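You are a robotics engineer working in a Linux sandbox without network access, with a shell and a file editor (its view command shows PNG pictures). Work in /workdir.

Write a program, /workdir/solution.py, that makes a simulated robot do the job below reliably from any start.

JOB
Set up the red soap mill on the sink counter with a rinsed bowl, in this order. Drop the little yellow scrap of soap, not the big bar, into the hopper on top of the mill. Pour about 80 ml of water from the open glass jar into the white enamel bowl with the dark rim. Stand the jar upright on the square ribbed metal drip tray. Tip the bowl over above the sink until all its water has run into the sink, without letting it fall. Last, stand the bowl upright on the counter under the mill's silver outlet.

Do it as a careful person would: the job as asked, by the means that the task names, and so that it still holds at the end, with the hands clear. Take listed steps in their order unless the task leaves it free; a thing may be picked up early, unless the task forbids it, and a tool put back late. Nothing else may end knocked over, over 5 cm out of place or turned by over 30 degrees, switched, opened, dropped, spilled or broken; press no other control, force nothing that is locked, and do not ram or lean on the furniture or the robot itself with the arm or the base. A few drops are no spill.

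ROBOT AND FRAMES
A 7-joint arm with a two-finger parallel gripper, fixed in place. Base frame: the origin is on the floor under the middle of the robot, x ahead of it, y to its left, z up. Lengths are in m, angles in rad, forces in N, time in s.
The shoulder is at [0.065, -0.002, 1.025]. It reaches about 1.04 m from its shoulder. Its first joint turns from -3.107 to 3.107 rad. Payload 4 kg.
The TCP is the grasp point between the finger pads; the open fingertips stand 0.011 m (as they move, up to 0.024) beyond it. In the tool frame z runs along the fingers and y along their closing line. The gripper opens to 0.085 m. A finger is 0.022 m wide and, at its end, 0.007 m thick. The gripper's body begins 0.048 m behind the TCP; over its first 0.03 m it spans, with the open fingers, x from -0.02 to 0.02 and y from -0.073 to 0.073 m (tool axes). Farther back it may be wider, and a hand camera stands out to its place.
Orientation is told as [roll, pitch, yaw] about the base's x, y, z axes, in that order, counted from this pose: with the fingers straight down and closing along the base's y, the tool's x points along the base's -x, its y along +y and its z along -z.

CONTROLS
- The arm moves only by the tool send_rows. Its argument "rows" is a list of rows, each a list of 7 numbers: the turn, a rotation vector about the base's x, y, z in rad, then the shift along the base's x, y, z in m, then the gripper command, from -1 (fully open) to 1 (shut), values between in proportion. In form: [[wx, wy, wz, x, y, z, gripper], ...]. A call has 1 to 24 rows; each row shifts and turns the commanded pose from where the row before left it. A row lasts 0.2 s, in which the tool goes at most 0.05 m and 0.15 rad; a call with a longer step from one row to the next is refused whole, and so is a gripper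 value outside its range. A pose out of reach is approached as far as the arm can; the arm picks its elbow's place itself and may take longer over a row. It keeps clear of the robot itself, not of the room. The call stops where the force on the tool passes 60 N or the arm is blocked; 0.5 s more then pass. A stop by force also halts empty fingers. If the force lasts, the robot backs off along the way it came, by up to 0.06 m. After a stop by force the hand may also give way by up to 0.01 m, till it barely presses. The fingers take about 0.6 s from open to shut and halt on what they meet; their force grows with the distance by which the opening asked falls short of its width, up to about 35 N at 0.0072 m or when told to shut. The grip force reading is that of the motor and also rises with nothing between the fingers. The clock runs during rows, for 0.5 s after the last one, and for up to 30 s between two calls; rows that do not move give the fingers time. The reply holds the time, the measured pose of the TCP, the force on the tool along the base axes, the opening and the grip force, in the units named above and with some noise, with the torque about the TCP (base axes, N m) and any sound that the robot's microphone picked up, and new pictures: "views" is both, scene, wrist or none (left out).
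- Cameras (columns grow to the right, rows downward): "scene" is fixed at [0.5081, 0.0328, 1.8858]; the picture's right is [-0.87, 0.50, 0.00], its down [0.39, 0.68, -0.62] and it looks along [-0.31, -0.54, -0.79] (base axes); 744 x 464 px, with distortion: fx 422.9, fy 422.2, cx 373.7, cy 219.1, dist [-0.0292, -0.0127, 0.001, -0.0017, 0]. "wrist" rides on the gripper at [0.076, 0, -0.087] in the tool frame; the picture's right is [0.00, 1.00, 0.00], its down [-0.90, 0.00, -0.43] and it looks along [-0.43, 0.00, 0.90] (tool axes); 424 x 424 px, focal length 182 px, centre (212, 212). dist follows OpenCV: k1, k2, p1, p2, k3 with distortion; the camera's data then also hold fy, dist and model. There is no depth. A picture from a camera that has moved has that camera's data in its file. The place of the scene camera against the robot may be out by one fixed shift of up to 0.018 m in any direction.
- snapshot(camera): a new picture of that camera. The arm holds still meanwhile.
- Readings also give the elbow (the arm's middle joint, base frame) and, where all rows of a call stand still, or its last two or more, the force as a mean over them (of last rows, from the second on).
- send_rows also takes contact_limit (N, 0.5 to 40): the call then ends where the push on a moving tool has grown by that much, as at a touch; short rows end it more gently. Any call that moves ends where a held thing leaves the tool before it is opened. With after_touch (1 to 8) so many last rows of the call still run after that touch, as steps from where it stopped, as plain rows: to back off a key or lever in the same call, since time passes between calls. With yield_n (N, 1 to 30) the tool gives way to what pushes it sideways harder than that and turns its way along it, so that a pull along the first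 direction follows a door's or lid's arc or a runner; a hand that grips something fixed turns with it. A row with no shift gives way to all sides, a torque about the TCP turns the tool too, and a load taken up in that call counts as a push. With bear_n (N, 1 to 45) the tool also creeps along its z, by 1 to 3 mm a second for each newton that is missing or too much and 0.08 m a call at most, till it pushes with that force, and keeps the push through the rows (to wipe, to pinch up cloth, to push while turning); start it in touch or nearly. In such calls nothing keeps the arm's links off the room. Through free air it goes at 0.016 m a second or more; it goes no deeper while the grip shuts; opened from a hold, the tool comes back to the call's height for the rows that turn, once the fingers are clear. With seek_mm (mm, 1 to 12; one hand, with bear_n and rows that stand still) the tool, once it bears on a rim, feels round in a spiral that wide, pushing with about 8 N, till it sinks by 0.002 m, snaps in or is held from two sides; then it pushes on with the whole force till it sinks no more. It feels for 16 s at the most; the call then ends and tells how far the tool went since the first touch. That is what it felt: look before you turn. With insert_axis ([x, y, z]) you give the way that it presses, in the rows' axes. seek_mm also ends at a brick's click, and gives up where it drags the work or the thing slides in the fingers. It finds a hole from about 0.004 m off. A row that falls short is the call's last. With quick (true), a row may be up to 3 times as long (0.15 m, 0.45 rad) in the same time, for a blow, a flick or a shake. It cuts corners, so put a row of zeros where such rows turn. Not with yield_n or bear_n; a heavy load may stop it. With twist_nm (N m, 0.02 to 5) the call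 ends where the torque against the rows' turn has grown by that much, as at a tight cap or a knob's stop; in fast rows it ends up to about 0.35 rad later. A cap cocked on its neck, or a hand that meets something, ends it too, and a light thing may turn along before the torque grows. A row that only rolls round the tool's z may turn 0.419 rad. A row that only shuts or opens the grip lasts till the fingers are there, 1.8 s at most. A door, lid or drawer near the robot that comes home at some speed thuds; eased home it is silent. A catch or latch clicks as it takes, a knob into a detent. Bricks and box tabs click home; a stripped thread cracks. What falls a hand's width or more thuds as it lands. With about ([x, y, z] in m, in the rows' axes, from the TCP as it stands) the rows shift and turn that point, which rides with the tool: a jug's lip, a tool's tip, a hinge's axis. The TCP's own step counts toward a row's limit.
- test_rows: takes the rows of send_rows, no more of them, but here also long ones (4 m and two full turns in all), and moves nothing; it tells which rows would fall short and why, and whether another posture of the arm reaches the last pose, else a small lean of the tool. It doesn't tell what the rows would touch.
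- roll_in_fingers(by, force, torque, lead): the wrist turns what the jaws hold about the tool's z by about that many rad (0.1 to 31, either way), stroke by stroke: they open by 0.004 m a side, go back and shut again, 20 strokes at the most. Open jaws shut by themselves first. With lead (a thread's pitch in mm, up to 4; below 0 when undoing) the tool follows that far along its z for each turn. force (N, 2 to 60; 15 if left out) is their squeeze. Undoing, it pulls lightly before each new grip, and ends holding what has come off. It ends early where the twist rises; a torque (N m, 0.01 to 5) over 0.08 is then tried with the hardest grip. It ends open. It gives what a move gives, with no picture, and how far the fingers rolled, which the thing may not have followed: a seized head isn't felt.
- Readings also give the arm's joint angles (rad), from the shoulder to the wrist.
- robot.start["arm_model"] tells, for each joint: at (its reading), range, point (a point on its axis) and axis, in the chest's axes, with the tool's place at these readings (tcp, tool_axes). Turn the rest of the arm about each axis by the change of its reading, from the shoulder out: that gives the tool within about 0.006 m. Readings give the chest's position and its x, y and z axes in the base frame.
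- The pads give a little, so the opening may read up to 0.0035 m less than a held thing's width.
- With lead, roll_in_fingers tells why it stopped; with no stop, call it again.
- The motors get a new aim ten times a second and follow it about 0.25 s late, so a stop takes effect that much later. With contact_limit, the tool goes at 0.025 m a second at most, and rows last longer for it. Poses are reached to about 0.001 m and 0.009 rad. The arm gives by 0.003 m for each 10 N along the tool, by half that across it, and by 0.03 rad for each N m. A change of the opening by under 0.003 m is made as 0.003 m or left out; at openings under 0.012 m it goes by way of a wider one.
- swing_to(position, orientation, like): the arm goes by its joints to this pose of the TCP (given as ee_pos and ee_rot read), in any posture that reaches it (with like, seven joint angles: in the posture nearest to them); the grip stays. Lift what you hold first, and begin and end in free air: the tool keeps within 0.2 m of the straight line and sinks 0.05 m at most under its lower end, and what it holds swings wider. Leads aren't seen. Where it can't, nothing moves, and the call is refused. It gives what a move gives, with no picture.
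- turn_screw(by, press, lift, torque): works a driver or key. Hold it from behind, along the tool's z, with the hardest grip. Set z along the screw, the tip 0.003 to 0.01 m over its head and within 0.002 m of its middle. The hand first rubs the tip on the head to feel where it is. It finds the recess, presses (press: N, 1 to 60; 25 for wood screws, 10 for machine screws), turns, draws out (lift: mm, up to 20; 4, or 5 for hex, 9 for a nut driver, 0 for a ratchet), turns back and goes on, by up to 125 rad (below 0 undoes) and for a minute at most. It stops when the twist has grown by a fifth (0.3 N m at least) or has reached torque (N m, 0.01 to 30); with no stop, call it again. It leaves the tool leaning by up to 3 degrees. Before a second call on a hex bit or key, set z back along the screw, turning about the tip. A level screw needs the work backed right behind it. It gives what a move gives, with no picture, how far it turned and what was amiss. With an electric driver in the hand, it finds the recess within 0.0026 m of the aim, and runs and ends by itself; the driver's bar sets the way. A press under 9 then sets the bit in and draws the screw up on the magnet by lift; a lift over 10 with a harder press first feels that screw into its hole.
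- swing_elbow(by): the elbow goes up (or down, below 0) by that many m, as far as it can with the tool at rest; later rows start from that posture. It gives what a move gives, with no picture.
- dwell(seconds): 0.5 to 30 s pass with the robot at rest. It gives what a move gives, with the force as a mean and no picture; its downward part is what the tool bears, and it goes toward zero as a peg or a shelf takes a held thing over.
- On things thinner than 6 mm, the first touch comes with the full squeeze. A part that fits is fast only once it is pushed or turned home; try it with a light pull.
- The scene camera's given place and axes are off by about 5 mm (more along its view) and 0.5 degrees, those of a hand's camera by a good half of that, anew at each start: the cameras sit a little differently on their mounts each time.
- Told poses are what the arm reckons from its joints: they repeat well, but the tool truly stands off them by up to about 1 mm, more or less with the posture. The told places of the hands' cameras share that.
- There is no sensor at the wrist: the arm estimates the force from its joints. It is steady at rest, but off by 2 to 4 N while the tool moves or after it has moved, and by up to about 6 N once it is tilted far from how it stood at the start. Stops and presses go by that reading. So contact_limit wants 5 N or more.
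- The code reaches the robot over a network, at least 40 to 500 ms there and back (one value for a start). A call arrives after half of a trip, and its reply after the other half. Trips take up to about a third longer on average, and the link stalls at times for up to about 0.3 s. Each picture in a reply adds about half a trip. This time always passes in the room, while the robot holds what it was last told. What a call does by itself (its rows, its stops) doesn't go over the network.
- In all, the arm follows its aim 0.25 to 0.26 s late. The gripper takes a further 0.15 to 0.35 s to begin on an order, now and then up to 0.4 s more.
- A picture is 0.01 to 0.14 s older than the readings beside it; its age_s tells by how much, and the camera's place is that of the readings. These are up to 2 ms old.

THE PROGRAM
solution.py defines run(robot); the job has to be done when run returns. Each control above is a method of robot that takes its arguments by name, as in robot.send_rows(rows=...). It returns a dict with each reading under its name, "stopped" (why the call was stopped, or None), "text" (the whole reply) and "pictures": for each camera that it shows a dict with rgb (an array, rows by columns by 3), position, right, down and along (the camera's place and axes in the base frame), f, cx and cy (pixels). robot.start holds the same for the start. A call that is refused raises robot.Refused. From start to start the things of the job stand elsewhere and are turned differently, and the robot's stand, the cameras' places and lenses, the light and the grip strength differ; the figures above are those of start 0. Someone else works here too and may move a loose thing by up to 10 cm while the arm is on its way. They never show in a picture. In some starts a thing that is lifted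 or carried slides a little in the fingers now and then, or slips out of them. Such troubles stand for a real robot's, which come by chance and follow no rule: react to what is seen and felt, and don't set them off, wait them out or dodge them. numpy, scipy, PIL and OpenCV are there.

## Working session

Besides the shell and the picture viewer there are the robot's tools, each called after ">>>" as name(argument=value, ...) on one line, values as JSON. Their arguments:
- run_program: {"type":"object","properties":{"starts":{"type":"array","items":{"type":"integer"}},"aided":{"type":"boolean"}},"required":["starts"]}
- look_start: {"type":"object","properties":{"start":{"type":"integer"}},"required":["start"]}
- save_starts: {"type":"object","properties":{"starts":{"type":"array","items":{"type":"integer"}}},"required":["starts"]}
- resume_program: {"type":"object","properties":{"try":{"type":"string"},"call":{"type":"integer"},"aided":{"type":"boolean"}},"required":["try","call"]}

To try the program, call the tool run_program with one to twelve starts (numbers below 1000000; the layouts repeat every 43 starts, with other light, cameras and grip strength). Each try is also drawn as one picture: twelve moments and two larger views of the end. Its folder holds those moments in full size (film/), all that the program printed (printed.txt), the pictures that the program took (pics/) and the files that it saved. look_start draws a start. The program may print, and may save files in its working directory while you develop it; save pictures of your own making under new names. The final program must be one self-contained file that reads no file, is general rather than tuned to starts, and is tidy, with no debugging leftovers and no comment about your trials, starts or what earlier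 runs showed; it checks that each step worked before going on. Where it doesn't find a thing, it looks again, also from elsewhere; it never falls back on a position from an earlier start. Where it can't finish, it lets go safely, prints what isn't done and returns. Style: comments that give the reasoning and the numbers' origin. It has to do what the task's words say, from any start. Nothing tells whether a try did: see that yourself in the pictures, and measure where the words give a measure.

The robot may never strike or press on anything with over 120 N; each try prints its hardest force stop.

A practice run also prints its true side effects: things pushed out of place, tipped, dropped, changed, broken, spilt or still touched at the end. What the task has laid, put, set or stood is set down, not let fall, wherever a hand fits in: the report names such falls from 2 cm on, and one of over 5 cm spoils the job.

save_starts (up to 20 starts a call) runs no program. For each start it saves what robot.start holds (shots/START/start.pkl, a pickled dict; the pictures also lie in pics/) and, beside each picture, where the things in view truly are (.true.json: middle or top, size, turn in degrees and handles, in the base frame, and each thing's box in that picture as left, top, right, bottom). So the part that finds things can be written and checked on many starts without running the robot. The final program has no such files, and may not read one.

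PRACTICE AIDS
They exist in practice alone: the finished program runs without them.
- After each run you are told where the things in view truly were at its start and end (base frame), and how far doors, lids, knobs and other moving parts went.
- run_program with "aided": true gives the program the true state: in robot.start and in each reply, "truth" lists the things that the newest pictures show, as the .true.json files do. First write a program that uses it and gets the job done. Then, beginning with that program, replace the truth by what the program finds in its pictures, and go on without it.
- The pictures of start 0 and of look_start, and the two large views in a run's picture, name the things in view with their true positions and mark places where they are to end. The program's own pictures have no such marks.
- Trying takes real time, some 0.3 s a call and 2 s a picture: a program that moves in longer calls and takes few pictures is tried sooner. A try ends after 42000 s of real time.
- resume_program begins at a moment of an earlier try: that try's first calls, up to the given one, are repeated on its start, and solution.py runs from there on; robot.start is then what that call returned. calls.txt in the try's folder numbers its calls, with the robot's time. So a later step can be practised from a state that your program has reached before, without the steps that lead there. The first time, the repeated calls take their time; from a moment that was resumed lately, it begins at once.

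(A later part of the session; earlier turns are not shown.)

```bash
cd /workdir; cat parts/d_steps.py
```

```text
# ---------------------------------------------------------------------------------- the steps' ways

EVERY_15 = np.radians(np.arange(0, 360, 15))
EVERY_20 = np.radians(np.arange(0, 360, 20))
BOWL_OPENING = 0.04     # 18 mm of play on either side of the wall
HELD_WIDTH = {'soap': SOAP_SIZE[1], 'jar': 2 * JAR_R, 'bowl': 0.0065}
RELEASE_WIDTH = {'soap': 0.055, 'jar': OPEN, 'bowl': 0.03}
LOAD_RADIUS = {'soap': 0.03, 'jar': JAR_R, 'bowl': BOWL_R}
# Grips on the jar: the hand's dip in degrees, the height on the jar, the cost. For pouring, the camera
# has to see the water through the band of clear glass between the label and the thread ring. The
# other grips serve only to move the jar.
POURING_GRIPS = [(18, 0.09, 0), (18, 0.1, 0), (14, 0.105, 0.2), (22, 0.088, 0.2), (10, 0.115, 0.5)]
MOVING_GRIPS = [(18, 0.09, 0), (26, 0.11, 0), (10, 0.07, 0.3), (10, 0.1, 0.3), (45, 0.135, 0.3),
                (65, 0.143, 0.3), (80, 0.143, 0.3), (90, 0.143, 0.3)]
POUR_TILTS = np.radians([0, 20, 40, 55, 66, 78, 92])
TIP_TILTS = np.radians([0, 30, 60, 90, 120])


def lookouts(arm, places, target, earlier):
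    """Poses from which the wrist camera sees target clear of the fingers and of what stands
    about, and from another place than the earlier ones."""
    ways = Ways.one().fork(azimuth=EVERY_20, dip=np.radians([50, 65, 80]), far=[0.34, 0.42],
                           roll=[0, -0.6, 0.6])
    sight = pointing(ways.azimuth, ways.dip)[:, :, 2]
    camera = target - ways.far[:, None] * sight
    R = turn(ways.roll[:, None] * sight) @ pointing(ways.azimuth, ways.dip - CAMERA_DIP + 0.2)
    ways.cost = 0.5 * np.abs(ways.roll) + 1.5 * np.cos(ways.dip)
    for other in earlier:
        ways.cost = ways.cost + 4 * np.exp(-(norm(camera - other) / 0.17) ** 2)
    space = Space(arm, places)
    line = target + np.linspace(0.1, 1, 30)[:, None, None] * (camera - target)
    for solid in space.solids:
        if solid.name not in ('unseen', 'counter'):
            ways.cost = ways.cost + 2 * (solid.distance(line).min(0) < 0.005)
    ways.camera = camera
    return ways.posed(space, camera - R @ CAMERA_AT, R, swivels=(0, -40, 40))


def gripped(ways, place, axes):
    """Note how a thing with these axes at this place lies in the hand at the ways' grips."""
    ways.hold_p = apply(inverse(ways.grip_R), foot(place) - ways.grip_p)
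    ways.hold_R = inverse(ways.grip_R) @ axes
    return ways


def stand_off(p, R):
    """Back from a grip along the fingers. Going up from a high grip soon ends the arm's reach."""
    back = np.where((p[..., 2] > COUNTER_Z + 0.13) & (R[..., 2, 2] < -0.85), 0.06, 0.085)
    return p - back[..., None] * R[..., 2]


def lifted(ways, arm, places, name):
    """Go in from the stand-off, and lift. Just off the counter, a thing that stands against another
    is first drawn away from it, and fingers that lie under the mill are drawn out."""
    ways = ways.posed(Space(arm, places, ways.opening[0]), stand_off(ways.grip_p, ways.grip_R), ways.grip_R)
    ways = ways.straight(Space(arm, places, ways.opening[0], without=name), ways.grip_p, stride=0.012)
    space, balls = Space(arm, places, ways.size[0], load=name), LOAD_BALLS[name]
    shifts = np.vstack([np.zeros(3)] + [circle(r, 0, 24) for r in (0.006, 0.012, 0.018, 0.024)])
    centres = (foot(places[name]) + shifts)[:, None] + balls[:, :3]
    room = np.min([(solid.distance(centres + z * UP) - balls[:, 3]).min(1) for z in (0.005, LIFT)
                   for solid in space.solids if solid.name not in ('counter', 'tray')], 0)
    away = shifts[np.argmax(np.minimum(room, 0.008) - 0.1 * norm(shifts))]
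    ways = ways.straight(Space(arm, places, ways.size[0], without=name), ways.p + away + 0.005 * UP)
    ways.origin = np.arange(len(ways))
    ways = ways.fork(back=[0, 0.06], veer=[0, -0.45, 0.45])
    ways = ways[(ways.back > 0) | (ways.veer == 0)]
    ways.cost = ways.cost + 10 * ways.back
    drawn = apply(yawed(ways.veer), ways.back[:, None] * ways.R[:, :, 2] * [1, 1, 0])
    ways = ways.straight(space, ways.p - drawn, stride=0.012)
    ways = ways.straight(Space(arm, places, ways.size[0], load=name, rest='tray'),
                         ways.p + (LIFT - 0.005) * UP, stride=0.012)
    return picked(ways.best(len(ways), each=ways.origin[:, None]))


def picked(ways):
    """Keep the route so far (stand-off, grip, the way out) apart from what is planned after it."""
    ways.pick_p, ways.pick_R = ways.route_p, ways.route_R
    return ways.begin_route()


def soap_grips(arm, places):
    """Across the scrap's width or, if it lies too close to something for that, its length. The
    hand leans only about its closing line, so that both pads come down equally far."""
    place = places['soap']
    for quarter, opening, skews in ((0, 0.05, [0]), (0, 0.042, [0, -12, 12]), (1, 0.06, [0, -8, 8]),
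                                    (0, 0.058, [-20, 20, -30, 30])):
        ways = Ways.one(opening=opening, size=SOAP_SIZE[1 - quarter]).fork(
            half=[0, np.pi], skew=np.radians(skews), pitch=np.radians([90, 75, 60, 45, 35, 105, 120]))
        ways.cost = 0.8 * np.cos(ways.pitch) ** 2 + 3 * np.abs(ways.skew)
        along = place[2] + ways.half + ways.skew
        ways.grip_R = pointing(along + quarter * np.pi / 2, ways.pitch)
        # The pads' lowest corner ends 1.5 mm over the counter, their lower part beside the middle.
        tip, cos, sin = fingertip(ways.size), np.cos(ways.pitch), np.sin(ways.pitch)
        ways.grip_p = foot(place) - apply(ways.grip_R, vec(-0.008 * cos, 0, tip - 0.005))
        ways.grip_p[:, 2] = COUNTER_Z + 0.0015 + tip * sin + 0.011 * np.abs(cos)
        ways = gripped(ways, place, yawed(along))
        try:
            ways = ways.posed(Space(arm, places, opening), stand_off(ways.grip_p, ways.grip_R), ways.grip_R)
            ways = ways.straight(Space(arm, places, opening, without='soap'), ways.grip_p, stride=0.008)
            return picked(ways.straight(Space(arm, places, ways.size[0], without='soap'), ways.route_p[:, 0]))
        except Failed:
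            continue
    raise Failed('there is no clear grip on the soap')


def soap_drags(arm, places):
    """For a scrap that lies too deep under the mill to be gripped: the shut fingertips come down on
    it, at whatever slant gets them there, and draw it over the counter into the open."""
    place, space = places['soap'], Space(arm, places, 0, without='soap')
    ways = Ways.one(opening=0).fork(azimuth=EVERY_15, pitch=np.radians([22, 30, 37, *range(45, 136, 15)]),
                                    lean=np.radians([0, -20, 20, -40, 40]))
    R = turn(ways.lean[:, None] * heading(ways.azimuth)) @ pointing(ways.azimuth, ways.pitch)
    # The tips make a block of 22 by 14 mm; its lowest edge or corner goes on the scrap's middle.
    low = apply(R, vec(*(np.tanh(-20 * R[:, 2, :2]) * [0.011, 0.007]).T, fingertip(0)))
    ways.grip_p, ways.grip_R = foot(place) + (SOAP_SIZE[2] + 0.006) * UP - low, R
    ways.cost = np.abs(ways.lean)
    ways = ways.posed(Space(arm, places, 0), stand_off(ways.grip_p, R), R, swivels=(0, -40, 40))
    ways = ways.straight(space, ways.grip_p, stride=0.012)
    ways = ways.straight(space, ways.p - 0.006 * UP).best(60).fork(toward=EVERY_20, far=[0.04, 0.07, 0.1])
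    shift = ways.far[:, None] * heading(ways.toward)
    path = foot(place) + np.linspace(0.25, 1, 6)[:, None, None] * shift + 0.006 * UP
    things = [solid for solid in space.solids if solid.name not in ('counter', 'drawers')]
    free = np.min([solid.distance(path).min(0) for solid in things], 0) > 0.024
    # The end shall be well on the counter, and far from everything, overhead too.
    x, y, _ = to_local(places['room'], path[-1]).T
    room = np.min([solid.distance(path[-1] + z * UP) for solid in things for z in (0, 0.13)], 0)
    ways.cost = ways.cost - 50 * np.minimum(room, 0.1) + 10 * norm(path[-1] - arm.shoulder)
    ways = ways.keep(free & (x > 0.33) & (y > 0.04))
    ways = ways.straight(space, ways.p + ways.far[:, None] * heading(ways.toward), stride=0.012)
    ways = ways.straight(space, ways.p + 0.01 * UP)
    return picked(ways.straight(space, stand_off(ways.p, ways.R), stride=0.012))


def soap_drops(ways, arm, places, width):
    """Over the hopper, turned so that the scrap's shadow fits well into the opening."""
    mill = places['mill']
    ways = ways.fork(azimuth=EVERY_15, pitch=np.radians(np.arange(10, 91, 10)))
    R = pointing(mill[2] + ways.azimuth, ways.pitch)
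    # The scrap's corners are rounded by about 2 mm.
    corners = grid((-0.018, 0.018), (-0.012, 0.012), (-0.005, 0.005)) @ inverse(R @ ways.hold_R)
    spare = (HOPPER_HALF - np.abs(corners @ yawed(mill[2]))[..., :2].max(1)).min(1)
    middle = apply(R, ways.hold_p + ways.hold_R[:, :, 2] * SOAP_SIZE[2] / 2)
    pad = fingertip(width) * np.sin(ways.pitch) + 0.011 * np.cos(ways.pitch)
    height = np.maximum(pad + 0.008, 0.002 - middle[:, 2] - corners[..., 2].min(1))
    ways.drop_p, ways.drop_R = vec(mill[0] - middle[:, 0], mill[1] - middle[:, 1], HOPPER_Z + height), R
    # Let go end first, it may stay standing on the drum.
    ways.cost = ways.cost + (np.maximum(0.009 - spare, 0) / 0.003) ** 2 + 4 * (R @ ways.hold_R)[:, 2, 0] ** 2
    ways = ways.keep(spare > 0.002)
    space = Space(arm, places, width + 0.02, load='soap', rest='mill')
    ways = ways.posed(space, ways.drop_p + 0.04 * UP, ways.drop_R)
    return ways.straight(space, ways.drop_p, stride=0.01)


def jar_grips(arm, places, styles=POURING_GRIPS):
    place = places['jar']
    ways = Ways.one(opening=OPEN, size=HELD_WIDTH['jar']).fork(azimuth=EVERY_15, style=range(len(styles)))
    ways.pitch, ways.height, ways.cost = np.array(styles)[ways.style.astype(int)].T
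    ways.grip_R = pointing(ways.azimuth, np.radians(ways.pitch))
    ways.grip_p = foot(place) + ways.height[:, None] * UP
    return lifted(gripped(ways, place, yawed(ways.azimuth)), arm, places, 'jar')


def tilted(ways, tilt, lip, lip_r, lip_h):
    """The tool's pose with the load tilted toward ways.toward and its lip's low point at lip."""
    lean = turn(np.reshape(tilt, (-1, 1)) * heading(ways.toward + np.pi / 2))
    return ways.tool_for(lip - apply(lean, lip_r * heading(ways.toward) + lip_h * UP),
                         lean @ yawed(ways.facing))


def pour_pose(ways, bowl, tilt):
    """Upright, the jar hangs beside the bowl. As it tilts its lip comes in and down, to 20 mm short
    of the bowl's middle and about 35 mm over the rim; the stream carries a little forward."""
    short = np.interp(tilt, POUR_TILTS[[0, 2, 3]], [0.085, 0.035, 0.02])
    height = np.interp(tilt, POUR_TILTS, [0.2, 0.19, 0.162, 0.128, 0.106, 0.095, 0.095])
    lip = foot(bowl) - short * heading(ways.toward) + (height + ways.higher[:, None]) * UP
    return tilted(ways, tilt, lip, JAR_LIP_R, JAR_H)


def pours(ways, arm, places, count):
    """Carry the jar beside the bowl and roll it sideways, so that it lies on a finger."""
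    space = Space(arm, places, HELD_WIDTH['jar'], load='jar')
    ways = ways.fork(toward=EVERY_20, side=[1, -1], higher=[0, 0.02])
    ways.facing = ways.toward + ways.side * np.pi / 2
    swing = np.abs(wrap(ways.facing - bearing(ways.load_pose()[1][:, :, 0])))
    ways.cost = ways.cost + 25 * ways.higher + 0.3 * swing
    ways = ways.keep(swing < 2.2)
    for tilt in POUR_TILTS[[0, -1]]:
        ways = ways.reachable(space, *pour_pose(ways, places['bowl'], tilt))
    ways = ways.promising(count, each=np.c_[ways.q, ways.side])
    ways = ways.carried(space, *pour_pose(ways, places['bowl'], 0))
    return there_and_back(ways, space, lambda w, tilt: pour_pose(w, places['bowl'], tilt), POUR_TILTS[1:])


def backdrop_room(ways, places, p, R):
    """How far the camera's lines of sight through the jar's far wall, with the tool at p, R, stay
    from all but the plain counter."""
    eye, bottom = p + apply(R, CAMERA_AT), p + apply(R, ways.hold_p)
    across, height = grid([-0.7, 0, 0.7], [0.02, 0.045, 0.07]).T[..., None]
    wall = bottom + WATER_R * heading(bearing(bottom - eye) + across) + height[..., None] * UP
    ends = wall + (wall - eye) * (wall[..., 2:] - COUNTER_Z) / (eye - wall)[..., 2:]
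    lines = np.linspace(wall, ends, 4)
    x, y, _ = np.moveaxis(to_local(places['room'], ends), -1, 0)
    return np.min([(x - SINK_HALF).min(0), y.min(0)]
                  + [solid.distance(lines).min((0, 1)) for solid in solids_at(places)
                     if solid.name not in ('counter', 'drawers')], 0)


def level_views(ways, arm, places):
    """Poses near by for reading the water's level. Anything dark behind the glass looks like water,
    with the label's lower edge for its surface."""
    (bottom,), (axes,) = ways.load_pose()
    ways = ways.fork(toward=EVERY_20[::2], far=[0, 0.03, 0.06, 0.09, 0.13], veer=[0, -0.3, 0.3, -0.6, 0.6])
    ways = ways[(ways.far > 0) | (ways.toward == 0)]
    p, R = ways.tool_for(bottom + ways.far[:, None] * heading(ways.toward), yawed(bearing(axes[:, 0]) + ways.veer))
    ways.cost = 10 * ways.far + 2 * np.abs(ways.veer) + 200 * np.maximum(0.012 - backdrop_room(ways, places, p, R), 0)
    return ways.straight(Space(arm, places, HELD_WIDTH['jar'], load='jar'), p, R)


def there_and_back(ways, space, pose_at, tilts):
    """Keep those ways from whose end the load can be tilted; they come back to where they were."""
    trial = ways[:]
    trial.index = np.arange(len(ways))
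    for tilt in tilts:
        trial = trial.straight(space, *pose_at(trial, tilt), stride=0.015)
    ways = ways[trial.index]
    ways.cost = ways.cost + 0.5 * (trial.cost - ways.cost)
    return ways


def set_downs(ways, arm, places, load, count, rest='counter'):
    """Carry the load to over ways.spot, facing ways.facing, lower it, open and draw back."""
    space = Space(arm, places, HELD_WIDTH[load], load=load, rest=rest)
    swing = np.abs(wrap(ways.facing - bearing(ways.load_pose()[1][:, :, 0])))
    ways.cost = ways.cost + 0.2 * swing
    ways = ways.keep(swing < 2.6)
    ways = ways.reachable(space, *ways.tool_for(ways.spot, yawed(ways.facing)))
    ways = ways.promising(count, each=np.c_[ways.q, ways.facing])
    ways = ways.carried(space, *ways.tool_for(ways.spot + (LIFT - 0.005) * UP, yawed(ways.facing)))
    ways = ways.straight(space, ways.p - (LIFT - 0.005) * UP, stride=0.01)
    return ways.straight(Space(arm, places, RELEASE_WIDTH[load], without=load),
                         stand_off(ways.p, ways.R), stride=0.012)


def tray_stands(ways, arm, places, count):
    """As near the tray's middle as the filter's spout above it lets the camera come; 30 mm off
    the middle the foot is still 10 mm inside the rim."""
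    ways = ways.fork(facing=EVERY_15, dx=[0, -0.028, 0.028], dy=[0, -0.028, 0.028])
    ways.spot = to_world(places['tray'], vec(ways.dx, ways.dy, COUNTER_Z + TRAY_FLOOR))
    ways.cost = ways.cost + 20 * np.hypot(ways.dx, ways.dy)
    return set_downs(ways, arm, places, 'jar', count, rest='tray')


def bowl_grips(arm, places):
    """By the wall, one finger inside, the pads along the wall's lean and 27 mm down it: deep
    enough to bear the bowl's lever, and still above the water."""
    place = places['bowl']
    ways = Ways.one(opening=BOWL_OPENING, size=HELD_WIDTH['bowl']).fork(
        at=EVERY_20, camera=[1, -1], pitch=np.radians([90, 70, 110]))
    ways.cost = 5 * np.cos(ways.pitch) ** 2
    wall = yawed(ways.at) @ turn([0, BOWL_FLARE, 0])
    ways.grip_R = wall @ pointing(ways.camera * np.pi / 2, ways.pitch)
    rim = foot(place) + (BOWL_R - 0.001) * heading(ways.at) + BOWL_H * UP
    ways.grip_p = rim - 0.003 * wall[:, :, 2]
    return lifted(gripped(ways, place, yawed(ways.at)), arm, places, 'bowl')


def tip_pose(ways, room, tilt):
    """The bowl turns about the point of its rim that the water leaves by, which sinks a little."""
    height = COUNTER_Z + np.interp(tilt, TIP_TILTS[[0, 2, 3]], [BOWL_H + LIFT, 0.085, 0.05])
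    return tilted(ways, tilt, to_world(room, vec(ways.sink_x, ways.sink_y, height)), BOWL_R, BOWL_H)


def tips(ways, arm, places, count):
    """Carry the bowl over the basin, which spans x = +-0.22 and y = 0.13 to 0.49, and tip it away
    from the fingers so that they stay dry. The lip stays 9 cm or more inside the basin."""
    space = Space(arm, places, HELD_WIDTH['bowl'], load='bowl')
    ways = ways.fork(facing=EVERY_20, sink_x=[0.11, 0.04, -0.1], sink_y=[0.23, 0.28], off=[0, -0.7, 0.7])
    ways.toward = ways.facing + np.pi + ways.off
    swing = np.abs(wrap(ways.facing - bearing(ways.load_pose()[1][:, :, 0])))
    # The water runs on ahead of the lip, and the bowl behind it shall be over the basin too.
    for ahead in (0.06, -BOWL_R):
        x, y, _ = (vec(ways.sink_x, ways.sink_y, 0) + ahead * heading(ways.toward - places['room'][2])).T
        ways.cost = ways.cost + 30 * np.maximum(np.maximum(np.abs(x) - 0.15, 0.2 - y), 0)
    ways.cost = ways.cost + 0.2 * swing + 0.8 * np.abs(ways.off)
    ways = ways.keep(swing < 2.6).best(40 * count)
    for tilt in TIP_TILTS[[0, -1]]:
        ways = ways.reachable(space, *tip_pose(ways, places['room'], tilt))
    ways = ways.promising(count, each=np.c_[ways.q, ways.facing])
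    ways = ways.carried(space, *tip_pose(ways, places['room'], 0))
    return there_and_back(ways, space, lambda w, tilt: tip_pose(w, places['room'], tilt), TIP_TILTS[1:])


def outlet_spot(places):
    return to_world(places['mill'], [OUTLET_X, 0, COUNTER_Z])


def outlet_stands(ways, arm, places, count):
    ways = ways.fork(facing=EVERY_15)
    ways.spot = np.tile(outlet_spot(places), (len(ways), 1))
    return set_downs(ways, arm, places, 'bowl', count)


def varied(ways, count):
    """The best of the ways, as unlike in their grips as they can be."""
    ways.outlook = np.zeros(len(ways))
    return ways.promising(count, each=np.c_[ways.grip_R[:, :, 2], ways.flip])


def jar_ways(arm, places):
    """Grips on the jar from which the pour and the tray can both be reached."""
    ways = pours(varied(jar_grips(arm, places), 60), arm, places, 300)
    return tray_stands(varied(ways, 30), arm, places, 200)


def bowl_ways(arm, places):
    """Grips on the bowl from which the sink and the mill can both be reached."""
    ways = tips(varied(bowl_grips(arm, places), 50), arm, places, 300)
    return outlet_stands(varied(ways, 40), arm, places, 200)


def spot_stands(ways, arm, places, name, spot):
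    ways = ways.fork(facing=EVERY_15)
    ways.spot = np.tile(foot(spot), (len(ways), 1))
    return set_downs(ways, arm, places, name, 150)


def free_spots(arm, places, name, count, near):
    """Spots on the counter beside the sink with much room round them, 8 cm or more apart."""
    spots = to_world(places['room'], grid(np.arange(0.34, 0.86, 0.02), np.arange(0.08, 0.3, 0.02),
                                          [COUNTER_Z + 0.01]))
    room = np.min([solid.distance(spots + z * UP) for solid in solids_at(places, ('room', name))
                   for z in (0, 0.13)], 0)
    merit = np.minimum(room, 0.16) - 0.05 * norm(spots - near)
    merit[room < LOAD_RADIUS[name] + 0.02] = -np.inf
    for _ in range(count):
        if np.isfinite(merit.max()):
            spot = spots[np.argmax(merit)]
            merit[norm(spots - spot) < 0.08] = -np.inf
            yield vec(spot[0], spot[1], 0)


def clearing(arm, places, wanted, names):
    """Which of these things to move, to which spot and by which grips, so that the wanted step
    finds a way."""
    for name in names:
        for spot in free_spots(arm, places, name, 5, foot(places[name])):
            def ways(arm, places):
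                grips = jar_grips(arm, places, MOVING_GRIPS) if name == 'jar' else bowl_grips(arm, places)
                return spot_stands(varied(grips, 30), arm, places, name, spot)
            try:
                ways(arm, places)
                wanted(arm, {**places, name: spot})
                return name, spot, ways
            except Failed:
                continue
    raise Cramped('things stand too close for the hand, and there is no way to make room')
```

```bash
cd /workdir; cat parts/e_see.py parts/g_eyes.py
```

```text
# ---------------------------------------------------------------------------------- pictures

class View:
    """A picture with its camera. Colours are taken as differences of logarithms and only ever
    compared across an edge, so exposure and colour cast drop out."""

    def __init__(self, picture, robot_balls, mount=np.zeros(6)):
        """mount: the camera's shift and turn from its given place, in its own axes."""
        axes = np.array([picture[key] for key in ('right', 'down', 'along')]).T
        self.position, self.axes = picture['position'] + axes @ mount[:3], axes @ turn(mount[3:])
        self.f = np.float32([picture['f'], picture.get('fy', picture['f'])])
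        self.centre = np.float32([picture['cx'], picture['cy']]) - 0.5
        rgb = np.float32(picture['rgb'])
        if 'dist' in picture:
            K = np.array([[self.f[0], 0, self.centre[0]], [0, self.f[1], self.centre[1]], [0, 0, 1]])
            maps = cv2.initUndistortRectifyMap(K, np.array(picture['dist']), None, K, rgb.shape[1::-1],
                                               cv2.CV_32FC1)
            rgb = cv2.remap(rgb, *maps, cv2.INTER_CUBIC, borderMode=cv2.BORDER_REPLICATE).clip(0)
        r, g, b = np.log(rgb + 15).transpose(2, 0, 1)   # the 15 quiets the grain in dark parts
        self.colours = {'red': r - g, 'blue': b - r, 'yellow': g - b - np.abs(r - g),
                        'green': g - (r + b) / 2, 'dark': -(r + g + b) / 3}
        # Dark, with thin glints filled in: the tray's rim and ribs shine.
        self.colours['matt'] = cv2.morphologyEx(self.colours['dark'], cv2.MORPH_CLOSE,
                                                cv2.getStructuringElement(cv2.MORPH_ELLIPSE, (9, 9)))
        # Water is blue-green and darker than the white counter. In this mix, fitted to pictures of
        # the jar, its edge shows before any background, and the label's edge hardly does.
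        self.colours['wet'] = self.colours['blue'] + 0.5 * self.colours['green'] + 0.15 * self.colours['dark']
        self.blurred = {}
        self.robot = np.zeros(r.shape, np.uint8)
        for *centre, radius in robot_balls:
            outline = self.project(centre + radius * BALL)
            if norm(centre - self.position) > radius + 0.01 and np.abs(outline).max() < 5000:
                cv2.fillConvexPoly(self.robot, cv2.convexHull(np.int32(outline)), 1)

    def pixel(self, point):
        """What a pixel spans at that distance."""
        return norm(point - self.position) / self.f[0]

    def project(self, points):
        """Pixels of points; those behind the camera come out far off the picture."""
        local = np.float32(points - self.position) @ np.float32(self.axes)
        return local[..., :2] / np.maximum(local[..., 2:], 1e-4) * self.f + self.centre

    def sample(self, colour, blur, points):
        """NaN off the picture, and for shades of grey on the robot, which is itself black and white."""
        if (colour, blur) not in self.blurred:
            image = cv2.GaussianBlur(self.colours[colour], (0, 0), blur)
            self.blurred[colour, blur] = np.where(self.robot * (colour in ('dark', 'matt')), np.nan, image)
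        pixels = self.project(points).reshape(len(points), -1, 2).clip(-9, 9999)
        return cv2.remap(self.blurred[colour, blur], pixels, None, cv2.INTER_LINEAR,
                         borderValue=np.nan).reshape(points.shape[:-1])

    def shows(self, points, solids):
        """Which points lie in the picture with neither the robot nor a solid before them."""
        free = np.isfinite(self.sample('dark', 1, points))
        line = points + np.linspace(0.02, 0.98, 50)[:, None, None] * (self.position - points)
        for solid in solids:
            free &= solid.distance(line).min(0) > 0
        return free


BALL = np.vstack([circle(np.sqrt(1 - z * z), z, 10) for z in (-0.92, -0.55, 0, 0.55, 0.92)])


def slab(x, y, z, chamfer=0.0):
    """Corners of a box with these half sizes in x and y, between the heights z."""
    return np.vstack([grid((-x, x), (chamfer - y, y - chamfer), z),
                      grid((chamfer - x, x - chamfer), (-y, y), z)])


def upright(x, radius, z):
    return np.vstack([circle(radius, height, 24) for height in z]) + [x, 0, 0]


def lying(x, radius, z):
    return upright(0, radius, x)[:, ::-1] + z * UP


class Hull:
    """A convex part, known by its corners, that has more of a colour than what lies round it.
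    step: the contrast that counts as a clear edge."""

    def __init__(self, colour, step, corners):
        self.colour, self.step, self.corners = colour, step, corners

    def sides(self, eye, centre):
        """The sides of the outline as seen from eye: their ends, and the outward normals of the
        planes through them and the eye."""
        rays = self.corners - eye
        sight = (centre - eye) / norm(centre - eye)
        across = np.linalg.svd([sight])[2][1:]
        flat = rays @ across.T / np.maximum(rays @ sight, 1e-3)[:, None]
        a = self.corners[cv2.convexHull(np.float32(1000 * flat), returnPoints=False).ravel()]
        b = np.roll(a, -1, 0)
        normals = np.cross(a - eye, b - eye)
        normals *= (np.sign(normals @ (eye - self.corners.mean(0))) / (norm(normals) + 1e-12))[:, None]
        return a, b, normals

    def probes(self, eye, angle, others, count):
        a, b, normals = self.sides(eye, self.corners.mean(0))
        ends = np.cumsum(norm(np.cross(a - eye, b - eye)) + 1e-12)
        at = (np.arange(count) + 0.5) / count * ends[-1]
        side = np.searchsorted(ends, at)
        share = (ends[side] - at) / np.diff(np.r_[0, ends])[side]
        points = b[side] + share[:, None] * (a - b)[side]
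        gap = angle * norm(points - eye)[:, None] * normals[side]
        free = np.ones(count, bool)
        for other in others:        # no edge shows where parts overlap
            free &= ((points + gap - eye) @ other.sides(eye, other.corners.mean(0))[2].T).max(1) > 0
        return np.array([[points - gap], [points + gap]])[:, :, free]


class Ring:
    """A level ring of round section. It has to stand out from both its sides; if it is shiny, it
    may do so either way."""

    def __init__(self, colour, step, radius, height, thickness, shiny=False):
        self.colour, self.step, self.shiny = colour, step, shiny
        self.radius, self.height, self.half = radius, height, thickness / 2

    def probes(self, eye, angle, others, count):
        points = circle(self.radius, self.height, count)
        across = np.cross(np.cross(UP, points), points - eye)
        across = np.array([across, -across]) / norm(across)[:, None]
        gap = angle * norm(points - eye)[:, None]
        return points + across * np.array([np.maximum(self.half - gap, 0), self.half + gap])[:, None]


class Lines:
    """Straight edges (from, to, toward the darker side), whatever the view."""

    def __init__(self, step, edges):
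        self.colour, self.step, self.edges = 'dark', step, np.array(edges, float)

    def probes(self, eye, angle, others, count):
        a, b, toward = self.edges.transpose(1, 0, 2)
        ends = np.cumsum(norm(b - a))
        at = (np.arange(count) + 0.5) / count * ends[-1]
        side = np.searchsorted(ends, at)
        points = b[side] + ((ends[side] - at) / norm(b - a)[side])[:, None] * (a - b)[side]
        across = np.cross((b - a)[side], points - eye)
        across *= (np.sign((across * toward[side]).sum(1)) / norm(across))[:, None]
        gap = angle * norm(points - eye)[:, None] * across
        return np.array([[points + gap], [points - gap]])


def level_edges(corners, closed, side):
    """Edges along corners in the counter's plane, darker on their left (side 1) or right (-1)."""
    a = np.c_[corners, np.zeros(len(corners))]
    return [(p, q, side * np.cross(UP, q - p)) for p, q in zip(a, np.roll(a, -1, 0) if closed else a[1:])]


# What the things look like, from their foot. The parts' sizes were fitted to close-up pictures.
SHAPES = {
    'soap': [Hull('yellow', 0.17, slab(0.0192, 0.0122, (0.0036, 0.0098), 0.0035))],
    'jar': [Ring('yellow', 0.08, JAR_RING_R, JAR_RING_H, 0.0033),
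            Ring('dark', 0.2, JAR_RING_R, JAR_RING_H, 0.0033, shiny=True),
            Hull('green', 0.025, upright(0, JAR_R, (0.002, 0.138)))],      # the glass tints a little
    'bowl': [Ring('dark', 0.3, BOWL_R, BOWL_H + 0.0004, 0.004),
             Ring('blue', 0.08, BOWL_R, BOWL_H + 0.0004, 0.004)],
    'tray': [Hull('matt', 0.3, slab(0.0835, 0.0835, (0, 0.0128), 0.0064))],
    'pusher': [Hull('dark', 0.8, slab(0.0252, 0.0181, (0, 0.0214))),
               Hull('red', 0.5, upright(0, 0.013, (0.0624, 0.079)))],
    'mill': [Hull('red', 0.5, slab(0.0311, 0.0242, (0.15, 0.2174))),       # hopper
             Hull('red', 0.5, lying((-0.043, 0.047), 0.0352, 0.145)),      # drum
             Hull('red', 0.5, upright(0.024, 0.019, (0.01, 0.12))),        # column
             Hull('red', 0.5, upright(0.0305, 0.0488, (0, 0.0117))),       # foot
             Hull(None, 0, lying((-0.082, -0.043), 0.037, 0.145))],        # outlet
    'room': [Lines(0.25, level_edges([(-0.6, 0), (1.047, 0), (1.047, 0.5)], False, -1)
                   + level_edges([(-SINK_HALF, 0.091), (SINK_HALF, 0.091), (SINK_HALF, 0.5995),
                                  (-SINK_HALF, 0.5995)], True, 1))],
    # The tips and the far edges of the open pads, in the tool frame.
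    'pads': [Lines(0.5, [np.array(edge) * [1, side, 1] for side in (1, -1) for edge in (
        [(0.006, 0.0426, 0.0108), (-0.006, 0.0426, 0.0108), (0, 0, -1)],
        [(-0.011, 0.0426, 0.005), (-0.011, 0.0426, -0.023), (1, 0, 0)])])],
}


class Match:
    """Tells how well a shape fits a view, for poses near a given one: by the contrast between
    points gap pixels inside and outside its outline, from 0 (no edge) to nearly 1."""

    def __init__(self, view, shape, p, R, gap, count=48):
        self.view, self.blur, self.parts = view, round(0.5 * gap + 0.1, 1), []
        eye = (view.position - p) @ R
        for part in shape:
            if part.colour:
                others = [other for other in shape if isinstance(other, Hull) and other is not part
                          and other.colour in (part.colour, None)]
                probes = part.probes(eye, gap / view.f[0], others, count)
                if probes.size:
                    self.parts.append((part, np.float32(probes)))

    def edges(self, p, R):
        """For poses p, R: each probe's share."""
        found = []
        for part, probes in self.parts:
            points = np.float32(p)[:, None] + probes.reshape(-1, 3) @ np.float32(inverse(R))
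            values = self.view.sample(part.colour, self.blur, points).reshape(len(p), *probes.shape[:-1])
            contrast = (values[:, 0] - values[:, 1]) / part.step
            if isinstance(part, Ring) and part.shiny:
                contrast *= np.sign(contrast[:, :1])
            contrast = contrast.min(1)
            found.append(np.tanh(np.nan_to_num(contrast).clip(-0.1)))
        return np.hstack(found) if found else np.zeros((len(p), 1))

    def __call__(self, p, R):
        return self.edges(p, R).mean(1)

    def shown(self, p, R, solids):
        """Which probes should show at this pose."""
        if not self.parts:
            return np.zeros(1, bool)
        return self.view.shows(p + np.vstack([probes[0, 0] for _, probes in self.parts]) @ R.T, solids)


def climb(score, mean, spread, count=160, rounds=5):
    """The cross-entropy method: try values at random, narrow down on the best eighth, repeat."""
    rng, root = np.random.default_rng(0), np.diag(spread)
    for _ in range(rounds):
        tries = np.vstack([mean, mean + rng.standard_normal((count, len(mean))) @ root.T])
        best = tries[np.argsort(-score(tries), kind='stable')[:20]]
        weights = np.log(20.5 / np.arange(1, 21))
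        mean = np.average(best, 0, weights)
        root = 1.3 * np.linalg.cholesky(np.cov(best.T, aweights=weights) + np.diag(spread * 0.01 + 1e-9) ** 2)
    return mean


def standing(places):
    """The feet and axes of things at these places (x, y, yaw, height over the counter)."""
    return vec(places[..., 0], places[..., 1], COUNTER_Z + places[..., 3]), yawed(places[..., 2])


# For each thing: the height at which it shows most, its radius if its turn matters, and the score
# needed to find it anew. What is expected at a place is confirmed by half that score.
LOOKS = {'mill': (0.13, 0.05, 0.7), 'tray': (0.006, 0.1, 0.62), 'bowl': (BOWL_H, np.inf, 0.35),
         'jar': (JAR_RING_H, np.inf, 0.33), 'soap': (0.006, 0.015, 0.6), 'pusher': (0.03, 0.02, 0.55)}


class Sighting:
    """The best fit of a standing thing near a rough place: place, score (over the part of its
    outline that should show) and error (how far off it could be and fit nearly as well)."""

    def __init__(self, view, name, place, solids, base=0.0):
        height, radius, self.needed = LOOKS[name]
        pixel = view.pixel(foot(place) + height * UP)
        fit = np.r_[place, base]
        # The cameras' errors are taken up by letting the thing float by a millimetre or two.
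        for gap in (max(3, 0.004 / pixel), max(1.6, 0.0012 / pixel)):
            match = Match(view, SHAPES[name], *standing(fit), gap)
            fit = climb(lambda fits: match(*standing(fits)) - ((fits[:, 3] - base) / 0.02) ** 2,
                        fit, gap * pixel * np.array([1, 1, 1 / radius, 0.3]))
        shown = match.shown(*standing(fit), solids)
        self.place = fit[:3]
        self.score = match.edges(*standing(fit[None]))[0, shown].sum() / max(shown.sum(), 0.6 * len(shown))
        far, angle, z = grid(0.0007 * 1.35 ** np.arange(13), EVERY_20, [-0.0015, 0, 0.0015]).T
        scores = match.edges(*standing(fit + np.c_[far[:, None] * heading(angle), z]))[:, shown].sum(1)
        slack = 0.1 if name == 'tray' else 0.2      # the tray's long plain edges score more evenly
        self.error = far[scores >= scores.max() - slack * abs(scores.max())].max()


def leads(view, name, tiles, turns):
    """Rough places where a thing may stand on these 10 cm tiles, turned by one of turns against
    its tile: the six likeliest."""
    found = []
    for tile in tiles:
        middle = foot(tile) + LOOKS[name][0] * UP
        if not view.shows(middle + circle(0.05, 0, 8), []).any():
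            continue
        spacing = max(2 * view.pixel(middle), 0.003)
        steps = np.arange(spacing / 2 - 0.05, 0.05, spacing)
        feet = to_world(tile, grid(steps, steps, [COUNTER_Z]))
        for yaw in tile[2] + np.radians(turns):
            match = Match(view, SHAPES[name], foot(tile), yawed(yaw), spacing / view.pixel(middle), 20)
            scores = match(feet, yawed([yaw]))
            found.append((-scores.max(), *feet[np.argmax(scores), :2], yaw))
    return [np.array(lead[1:]) for lead in sorted(found)[:6]]


def fit_room(views, mill, gaps):
    """The mill is screwed to the counter, so it is fitted together with the counter's edges, which
    give its turn far better than it does alone. Returns the score and both places."""
    def places(mills):
        return {'mill': mills, 'room': mills - apply(yawed(mills[..., 2]), MILL_AT)}

    def score(mills):
        at = places(mills)
        return sum(match(foot(at[name]), yawed(mills[:, 2])) for name, match in matches)

    for gap in gaps:
        matches = [(name, Match(view, SHAPES[name], foot(place), yawed(place[2]), gap, count))
                   for (name, place), count in zip(places(mill).items(), (24, 150)) for view in views]
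        mill = climb(score, mill, gap * np.array([0.002, 0.002, 0.01]), count=250)
    return score(mill[None])[0], places(mill)


def mount_from(sights, doubt, gaps):
    """How a camera sits on its mount, from (view, shape, p, R) of shapes whose poses are known.
    doubt: how far it may be off, in m and rad."""
    mount, doubt = np.zeros(6), np.repeat(doubt, 3)
    for gap in gaps:
        matches = [(view, Match(view, shape, p, R, gap), p, R) for view, shape, p, R in sights]

        def score(mounts):
            total = 0
            for view, match, p, R in matches:   # moving the camera is moving the shape the other way
                back = view.axes @ turn(-mounts[:, 3:]) @ view.axes.T
                total += match(view.position + apply(back, p - view.position - mounts[:, :3] @ view.axes.T), back @ R)
            return total / len(matches) - 0.005 * ((mounts / doubt) ** 2).sum(1)

        mount = climb(score, mount, doubt * gap / gaps[0], count=300, rounds=6)
    return mount


# ---------------------------------------------------------------------------------- the eyes

class Eyes:
    """Keeps places, where the things stand, up to date from the pictures."""

    def __init__(self, robot, motion):
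        self.robot, self.motion = robot, motion
        self.places, self.errors = {}, {}
        self.mounts = {'wrist': np.zeros(6)}
        self.first_looks = []
        self.misses = []    # (name, place, camera's place) for each time that a thing wasn't seen

    def snapshot(self, camera):
        return self.robot.snapshot(camera=camera)['pictures'][camera]

    def view(self, camera, picture=None, load_balls=np.zeros((0, 4))):
        balls = np.vstack([self.motion.arm.balls(self.motion.q, self.motion.width), load_balls])
        return View(picture or self.snapshot(camera), balls, self.mounts.get(camera, np.zeros(6)))

    def find_room(self, pictures):
        """Look for the mill in the reddest places within the arm's reach. Tells whether it is there."""
        views = [self.view(camera, picture) for camera, picture in pictures.items()]
        tiles = grid(np.arange(-1, 1.01, 0.03), np.arange(-1, 1.01, 0.03), [0])
        tiles = tiles[(norm(tiles) > 0.3) & (norm(tiles) < 1.05)]
        tiles[:, 2] = bearing(tiles)
        fits = []
        for view in views:
            red = np.nan_to_num(view.sample('red', 3, foot(tiles) + 0.18 * UP))
            # The robot stands before the counter, which rules out half of the turns.
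            fits += [fit_room(views, lead, (12, 6, 3))
                     for lead in leads(view, 'mill', tiles[np.argsort(-red)[:25]], range(-150, 0, 20))]
        score, places = max(fits, key=lambda fit: fit[0], default=(0, None))
        if score > LOOKS['mill'][2]:
            self.places.update(places)
        return 'room' in self.places

    def calibrate_wrist(self, picture):
        """The open pads tell how the wrist camera sits; its pictures then give the room."""
        motion = self.motion
        self.first_looks.append((picture, motion.p, motion.R, motion.arm.balls(motion.q, motion.width)))
        self.mounts['wrist'] = mount = mount_from(
            [(View(picture, []), SHAPES['pads'], p, R) for picture, p, R, _ in self.first_looks],
            (0.0025, 0.003), (6, 3, 1.5))
        if 'room' in self.places:
            views = [View(picture, balls, mount) for picture, _, _, balls in self.first_looks]
            self.places.update(fit_room(views, self.places['mill'], (8, 4, 2, 1.5))[1])

    def look(self, cameras, names, load_balls):
        pictures = {camera: self.snapshot(camera) for camera in cameras
                    if camera == 'wrist' or len(self.first_looks) >= 2}
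        if len(self.first_looks) < 3:
            self.calibrate_wrist(pictures['wrist'])
        if 'scene' in pictures and 'scene' not in self.mounts:
            # The scene camera is set right by what the wrist camera has found.
            view = self.view('scene', pictures['scene'])
            self.mounts['scene'] = mount_from(
                [(view, SHAPES[name], foot(place), yawed(place[2])) for name, place in self.places.items()],
                (0.012, 0.008), (8, 4, 2, 1.5))
        views = [self.view(camera, picture, load_balls) for camera, picture in pictures.items()]
        for name in names:
            solids = [solid for solid in solids_at(self.places, [name])
                      if solid.name not in ('counter', 'drawers', 'tray')]
            if name not in self.places:
                self.find(name, views, solids)
                continue
            view = self.check(name, views, solids)
            if view and not self.find(name, views, solids) and self.would_show(name, view):
                self.misses.append((name, self.places.pop(name), view.position))

    def would_show(self, name, view):
        """From afar the glass and the bowl's thin rim may be too faint to see. Nor is a view believed
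        that has missed the thing before at this very place, where it has since been found again."""
        place = self.places[name]
        return view.pixel(foot(place)) < {'jar': 0.0018, 'bowl': 0.0022}.get(name, 1) and not any(
            missed == name and norm(at[:2] - place[:2]) < 0.01 and norm(eye - view.position) < 0.04
            for missed, at, eye in self.misses)

    def check(self, name, views, solids):
        """Check a thing in the sharpest view that should show it; return that view if it doesn't."""
        place = self.places[name]
        on_tray = name != 'tray' and 'tray' in self.places and norm(place[:2] - self.places['tray'][:2]) < TRAY_HALF
        p, R = standing(np.r_[place, on_tray * TRAY_FLOOR])
        for view in sorted(views, key=lambda view: view.pixel(p)):
            # Seen at less than 20 degrees, things hide each other and their distance is unsure.
            # Of the bowl's rim a short arc is enough, and from the pouring hand no more shows.
            if ((view.position - p)[2] > 0.34 * norm(view.position - p)
                    and Match(view, SHAPES[name], p, R, 2).shown(p, R, solids).mean()
                    > (0.28 if name == 'bowl' else 0.55)):
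                seen = Sighting(view, name, place, solids, on_tray * TRAY_FLOOR)
                moved = norm(seen.place[:2] - place[:2]) > seen.error + self.errors[name] + 0.002
                if seen.score < seen.needed * (1 if moved else 0.55):
                    return view
                if moved or seen.error <= self.errors[name]:
                    self.note(name, seen.place, seen.error)
                break
        return None

    def find(self, name, views, solids):
        """Search the counter between the sink and its right end, short of the ledge with the big bar."""
        room = self.places['room']
        tiles = to_world(room, grid(np.arange(0.3, 1, 0.1), np.arange(0.05, 0.5 if name == 'tray' else 0.4, 0.1),
                                    [0])) + [0, 0, room[2]]
        turns = {'soap': range(0, 180, 45), 'pusher': range(0, 180, 45), 'tray': range(0, 90, 15)}.get(name, [0])
        for view in views:
            sightings = [Sighting(view, name, lead, solids) for lead in leads(view, name, tiles, turns)]
            for seen in sorted(sightings, key=lambda seen: -seen.score):
                if (seen.score > seen.needed and seen.error < 0.009
                        and norm(tiles[:, :2] - seen.place[:2]).min() < 0.072):
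                    self.note(name, seen.place, seen.error)
                    return True
        return False

    def note(self, name, place, error):
        self.places[name], self.errors[name] = place, error

    def in_hand(self, view, name, hold_p, hold_R):
        """How the load lies in the hand, or None if it isn't seen there. Between flat pads it can
        mostly slide along them and turn about their closing line."""
        p, R = self.motion.p, self.motion.R
        doubt = np.array([0.008, 0.002, 0.008, 0.05 if name == 'bowl' else 0.005, 0.15, 0.005])

        def holds(slips):
            spin = turn(slips[..., 3:])
            return slips[..., :3] + apply(spin, hold_p), spin @ hold_R

        def poses(slips):
            at, axes = holds(slips)
            return p + at @ R.T, R @ axes

        def fitted(stages, free):
            slip = np.zeros(6)
            for gap, share, count in stages:
                match = Match(view, SHAPES[name], *poses(slip), max(gap / pixel, 1.6))
                slip = climb(lambda slips: match(*poses(slips)) - 0.03 * np.log1p(norm(4 * slips / doubt) ** 2),
                             slip, share * free * doubt, count)
            shown = match.shown(*poses(slip), [])
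            return match.edges(*poses(slip[None]))[0, shown].sum() / max(shown.sum(), 0.4 * len(shown)), slip

        # Near where it was, and far and wide; the latter has to fit clearly better to be believed.
        # The jar's ring tells its lean less well than the grip did, so near by it may only shift.
        pixel, needed = view.pixel(p + R @ (hold_p + LOOKS[name][0] * hold_R[:, 2])), LOOKS[name][2]
        stages = [(0.004, 1, 1500), (0.002, 0.25, 300), (0.0008, 0.1, 300)]
        near, wide = fitted(stages[1:], np.repeat([1, name != 'jar'], 3)), fitted(stages, 1)
        if wide[0] > max(needed, near[0] + 0.13):
            return holds(wide[1])
        return holds(near[1]) if near[0] > 0.6 * needed else None

    def water_level(self, view, hold_p, hold_R, low, high):
        """The water's height in the held, upright jar if it shows between low and high, else None.
        Its surface is a disc that looks wettest at the meniscus. Going up the far wall, the level
        is where that falls off from high up, by 0.035 or more within 5 mm."""
        p, axis = self.motion.p + self.motion.R @ hold_p, self.motion.R @ hold_R[:, 2]
        levels = np.arange(low - 0.012, high + 0.006, 0.00025)
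        arc = WATER_R * heading(bearing(p - view.position) + np.linspace(-0.7, 0.7, 29))
        wet = gaussian_filter1d(np.median(view.sample('wet', 0.5, p + levels[:, None, None] * axis + arc), 1), 2)
        fall = wet[:-20] - wet[20:]
        if fall.max() < 0.035:
            return None
        top = np.argmax(np.where(fall < 0.035, -np.inf, wet[:-20] + fall))
        level = levels[top + np.argmax(wet[top:] < wet[top] - 0.03)]
        return level if low < level < high else None

    def soap_in_hopper(self):
        """Yellow shows in the hopper's opening (the empty one is red and grey), and none on its rim."""
        view = self.view('wrist')
        flat = grid(np.linspace(-1.1, 1.1, 23), np.linspace(-1.1, 1.1, 23))
        points = to_world(self.places['mill'], vec(*(flat * HOPPER_HALF).T, HOPPER_Z))
        yellow = view.sample('yellow', 1, points) > np.median(view.colours['yellow']) + 0.07
        out = np.abs(flat).max(1)
        return yellow[out < 0.95].mean() > 0.03 and yellow[out > 1.05].mean() < 0.12
```

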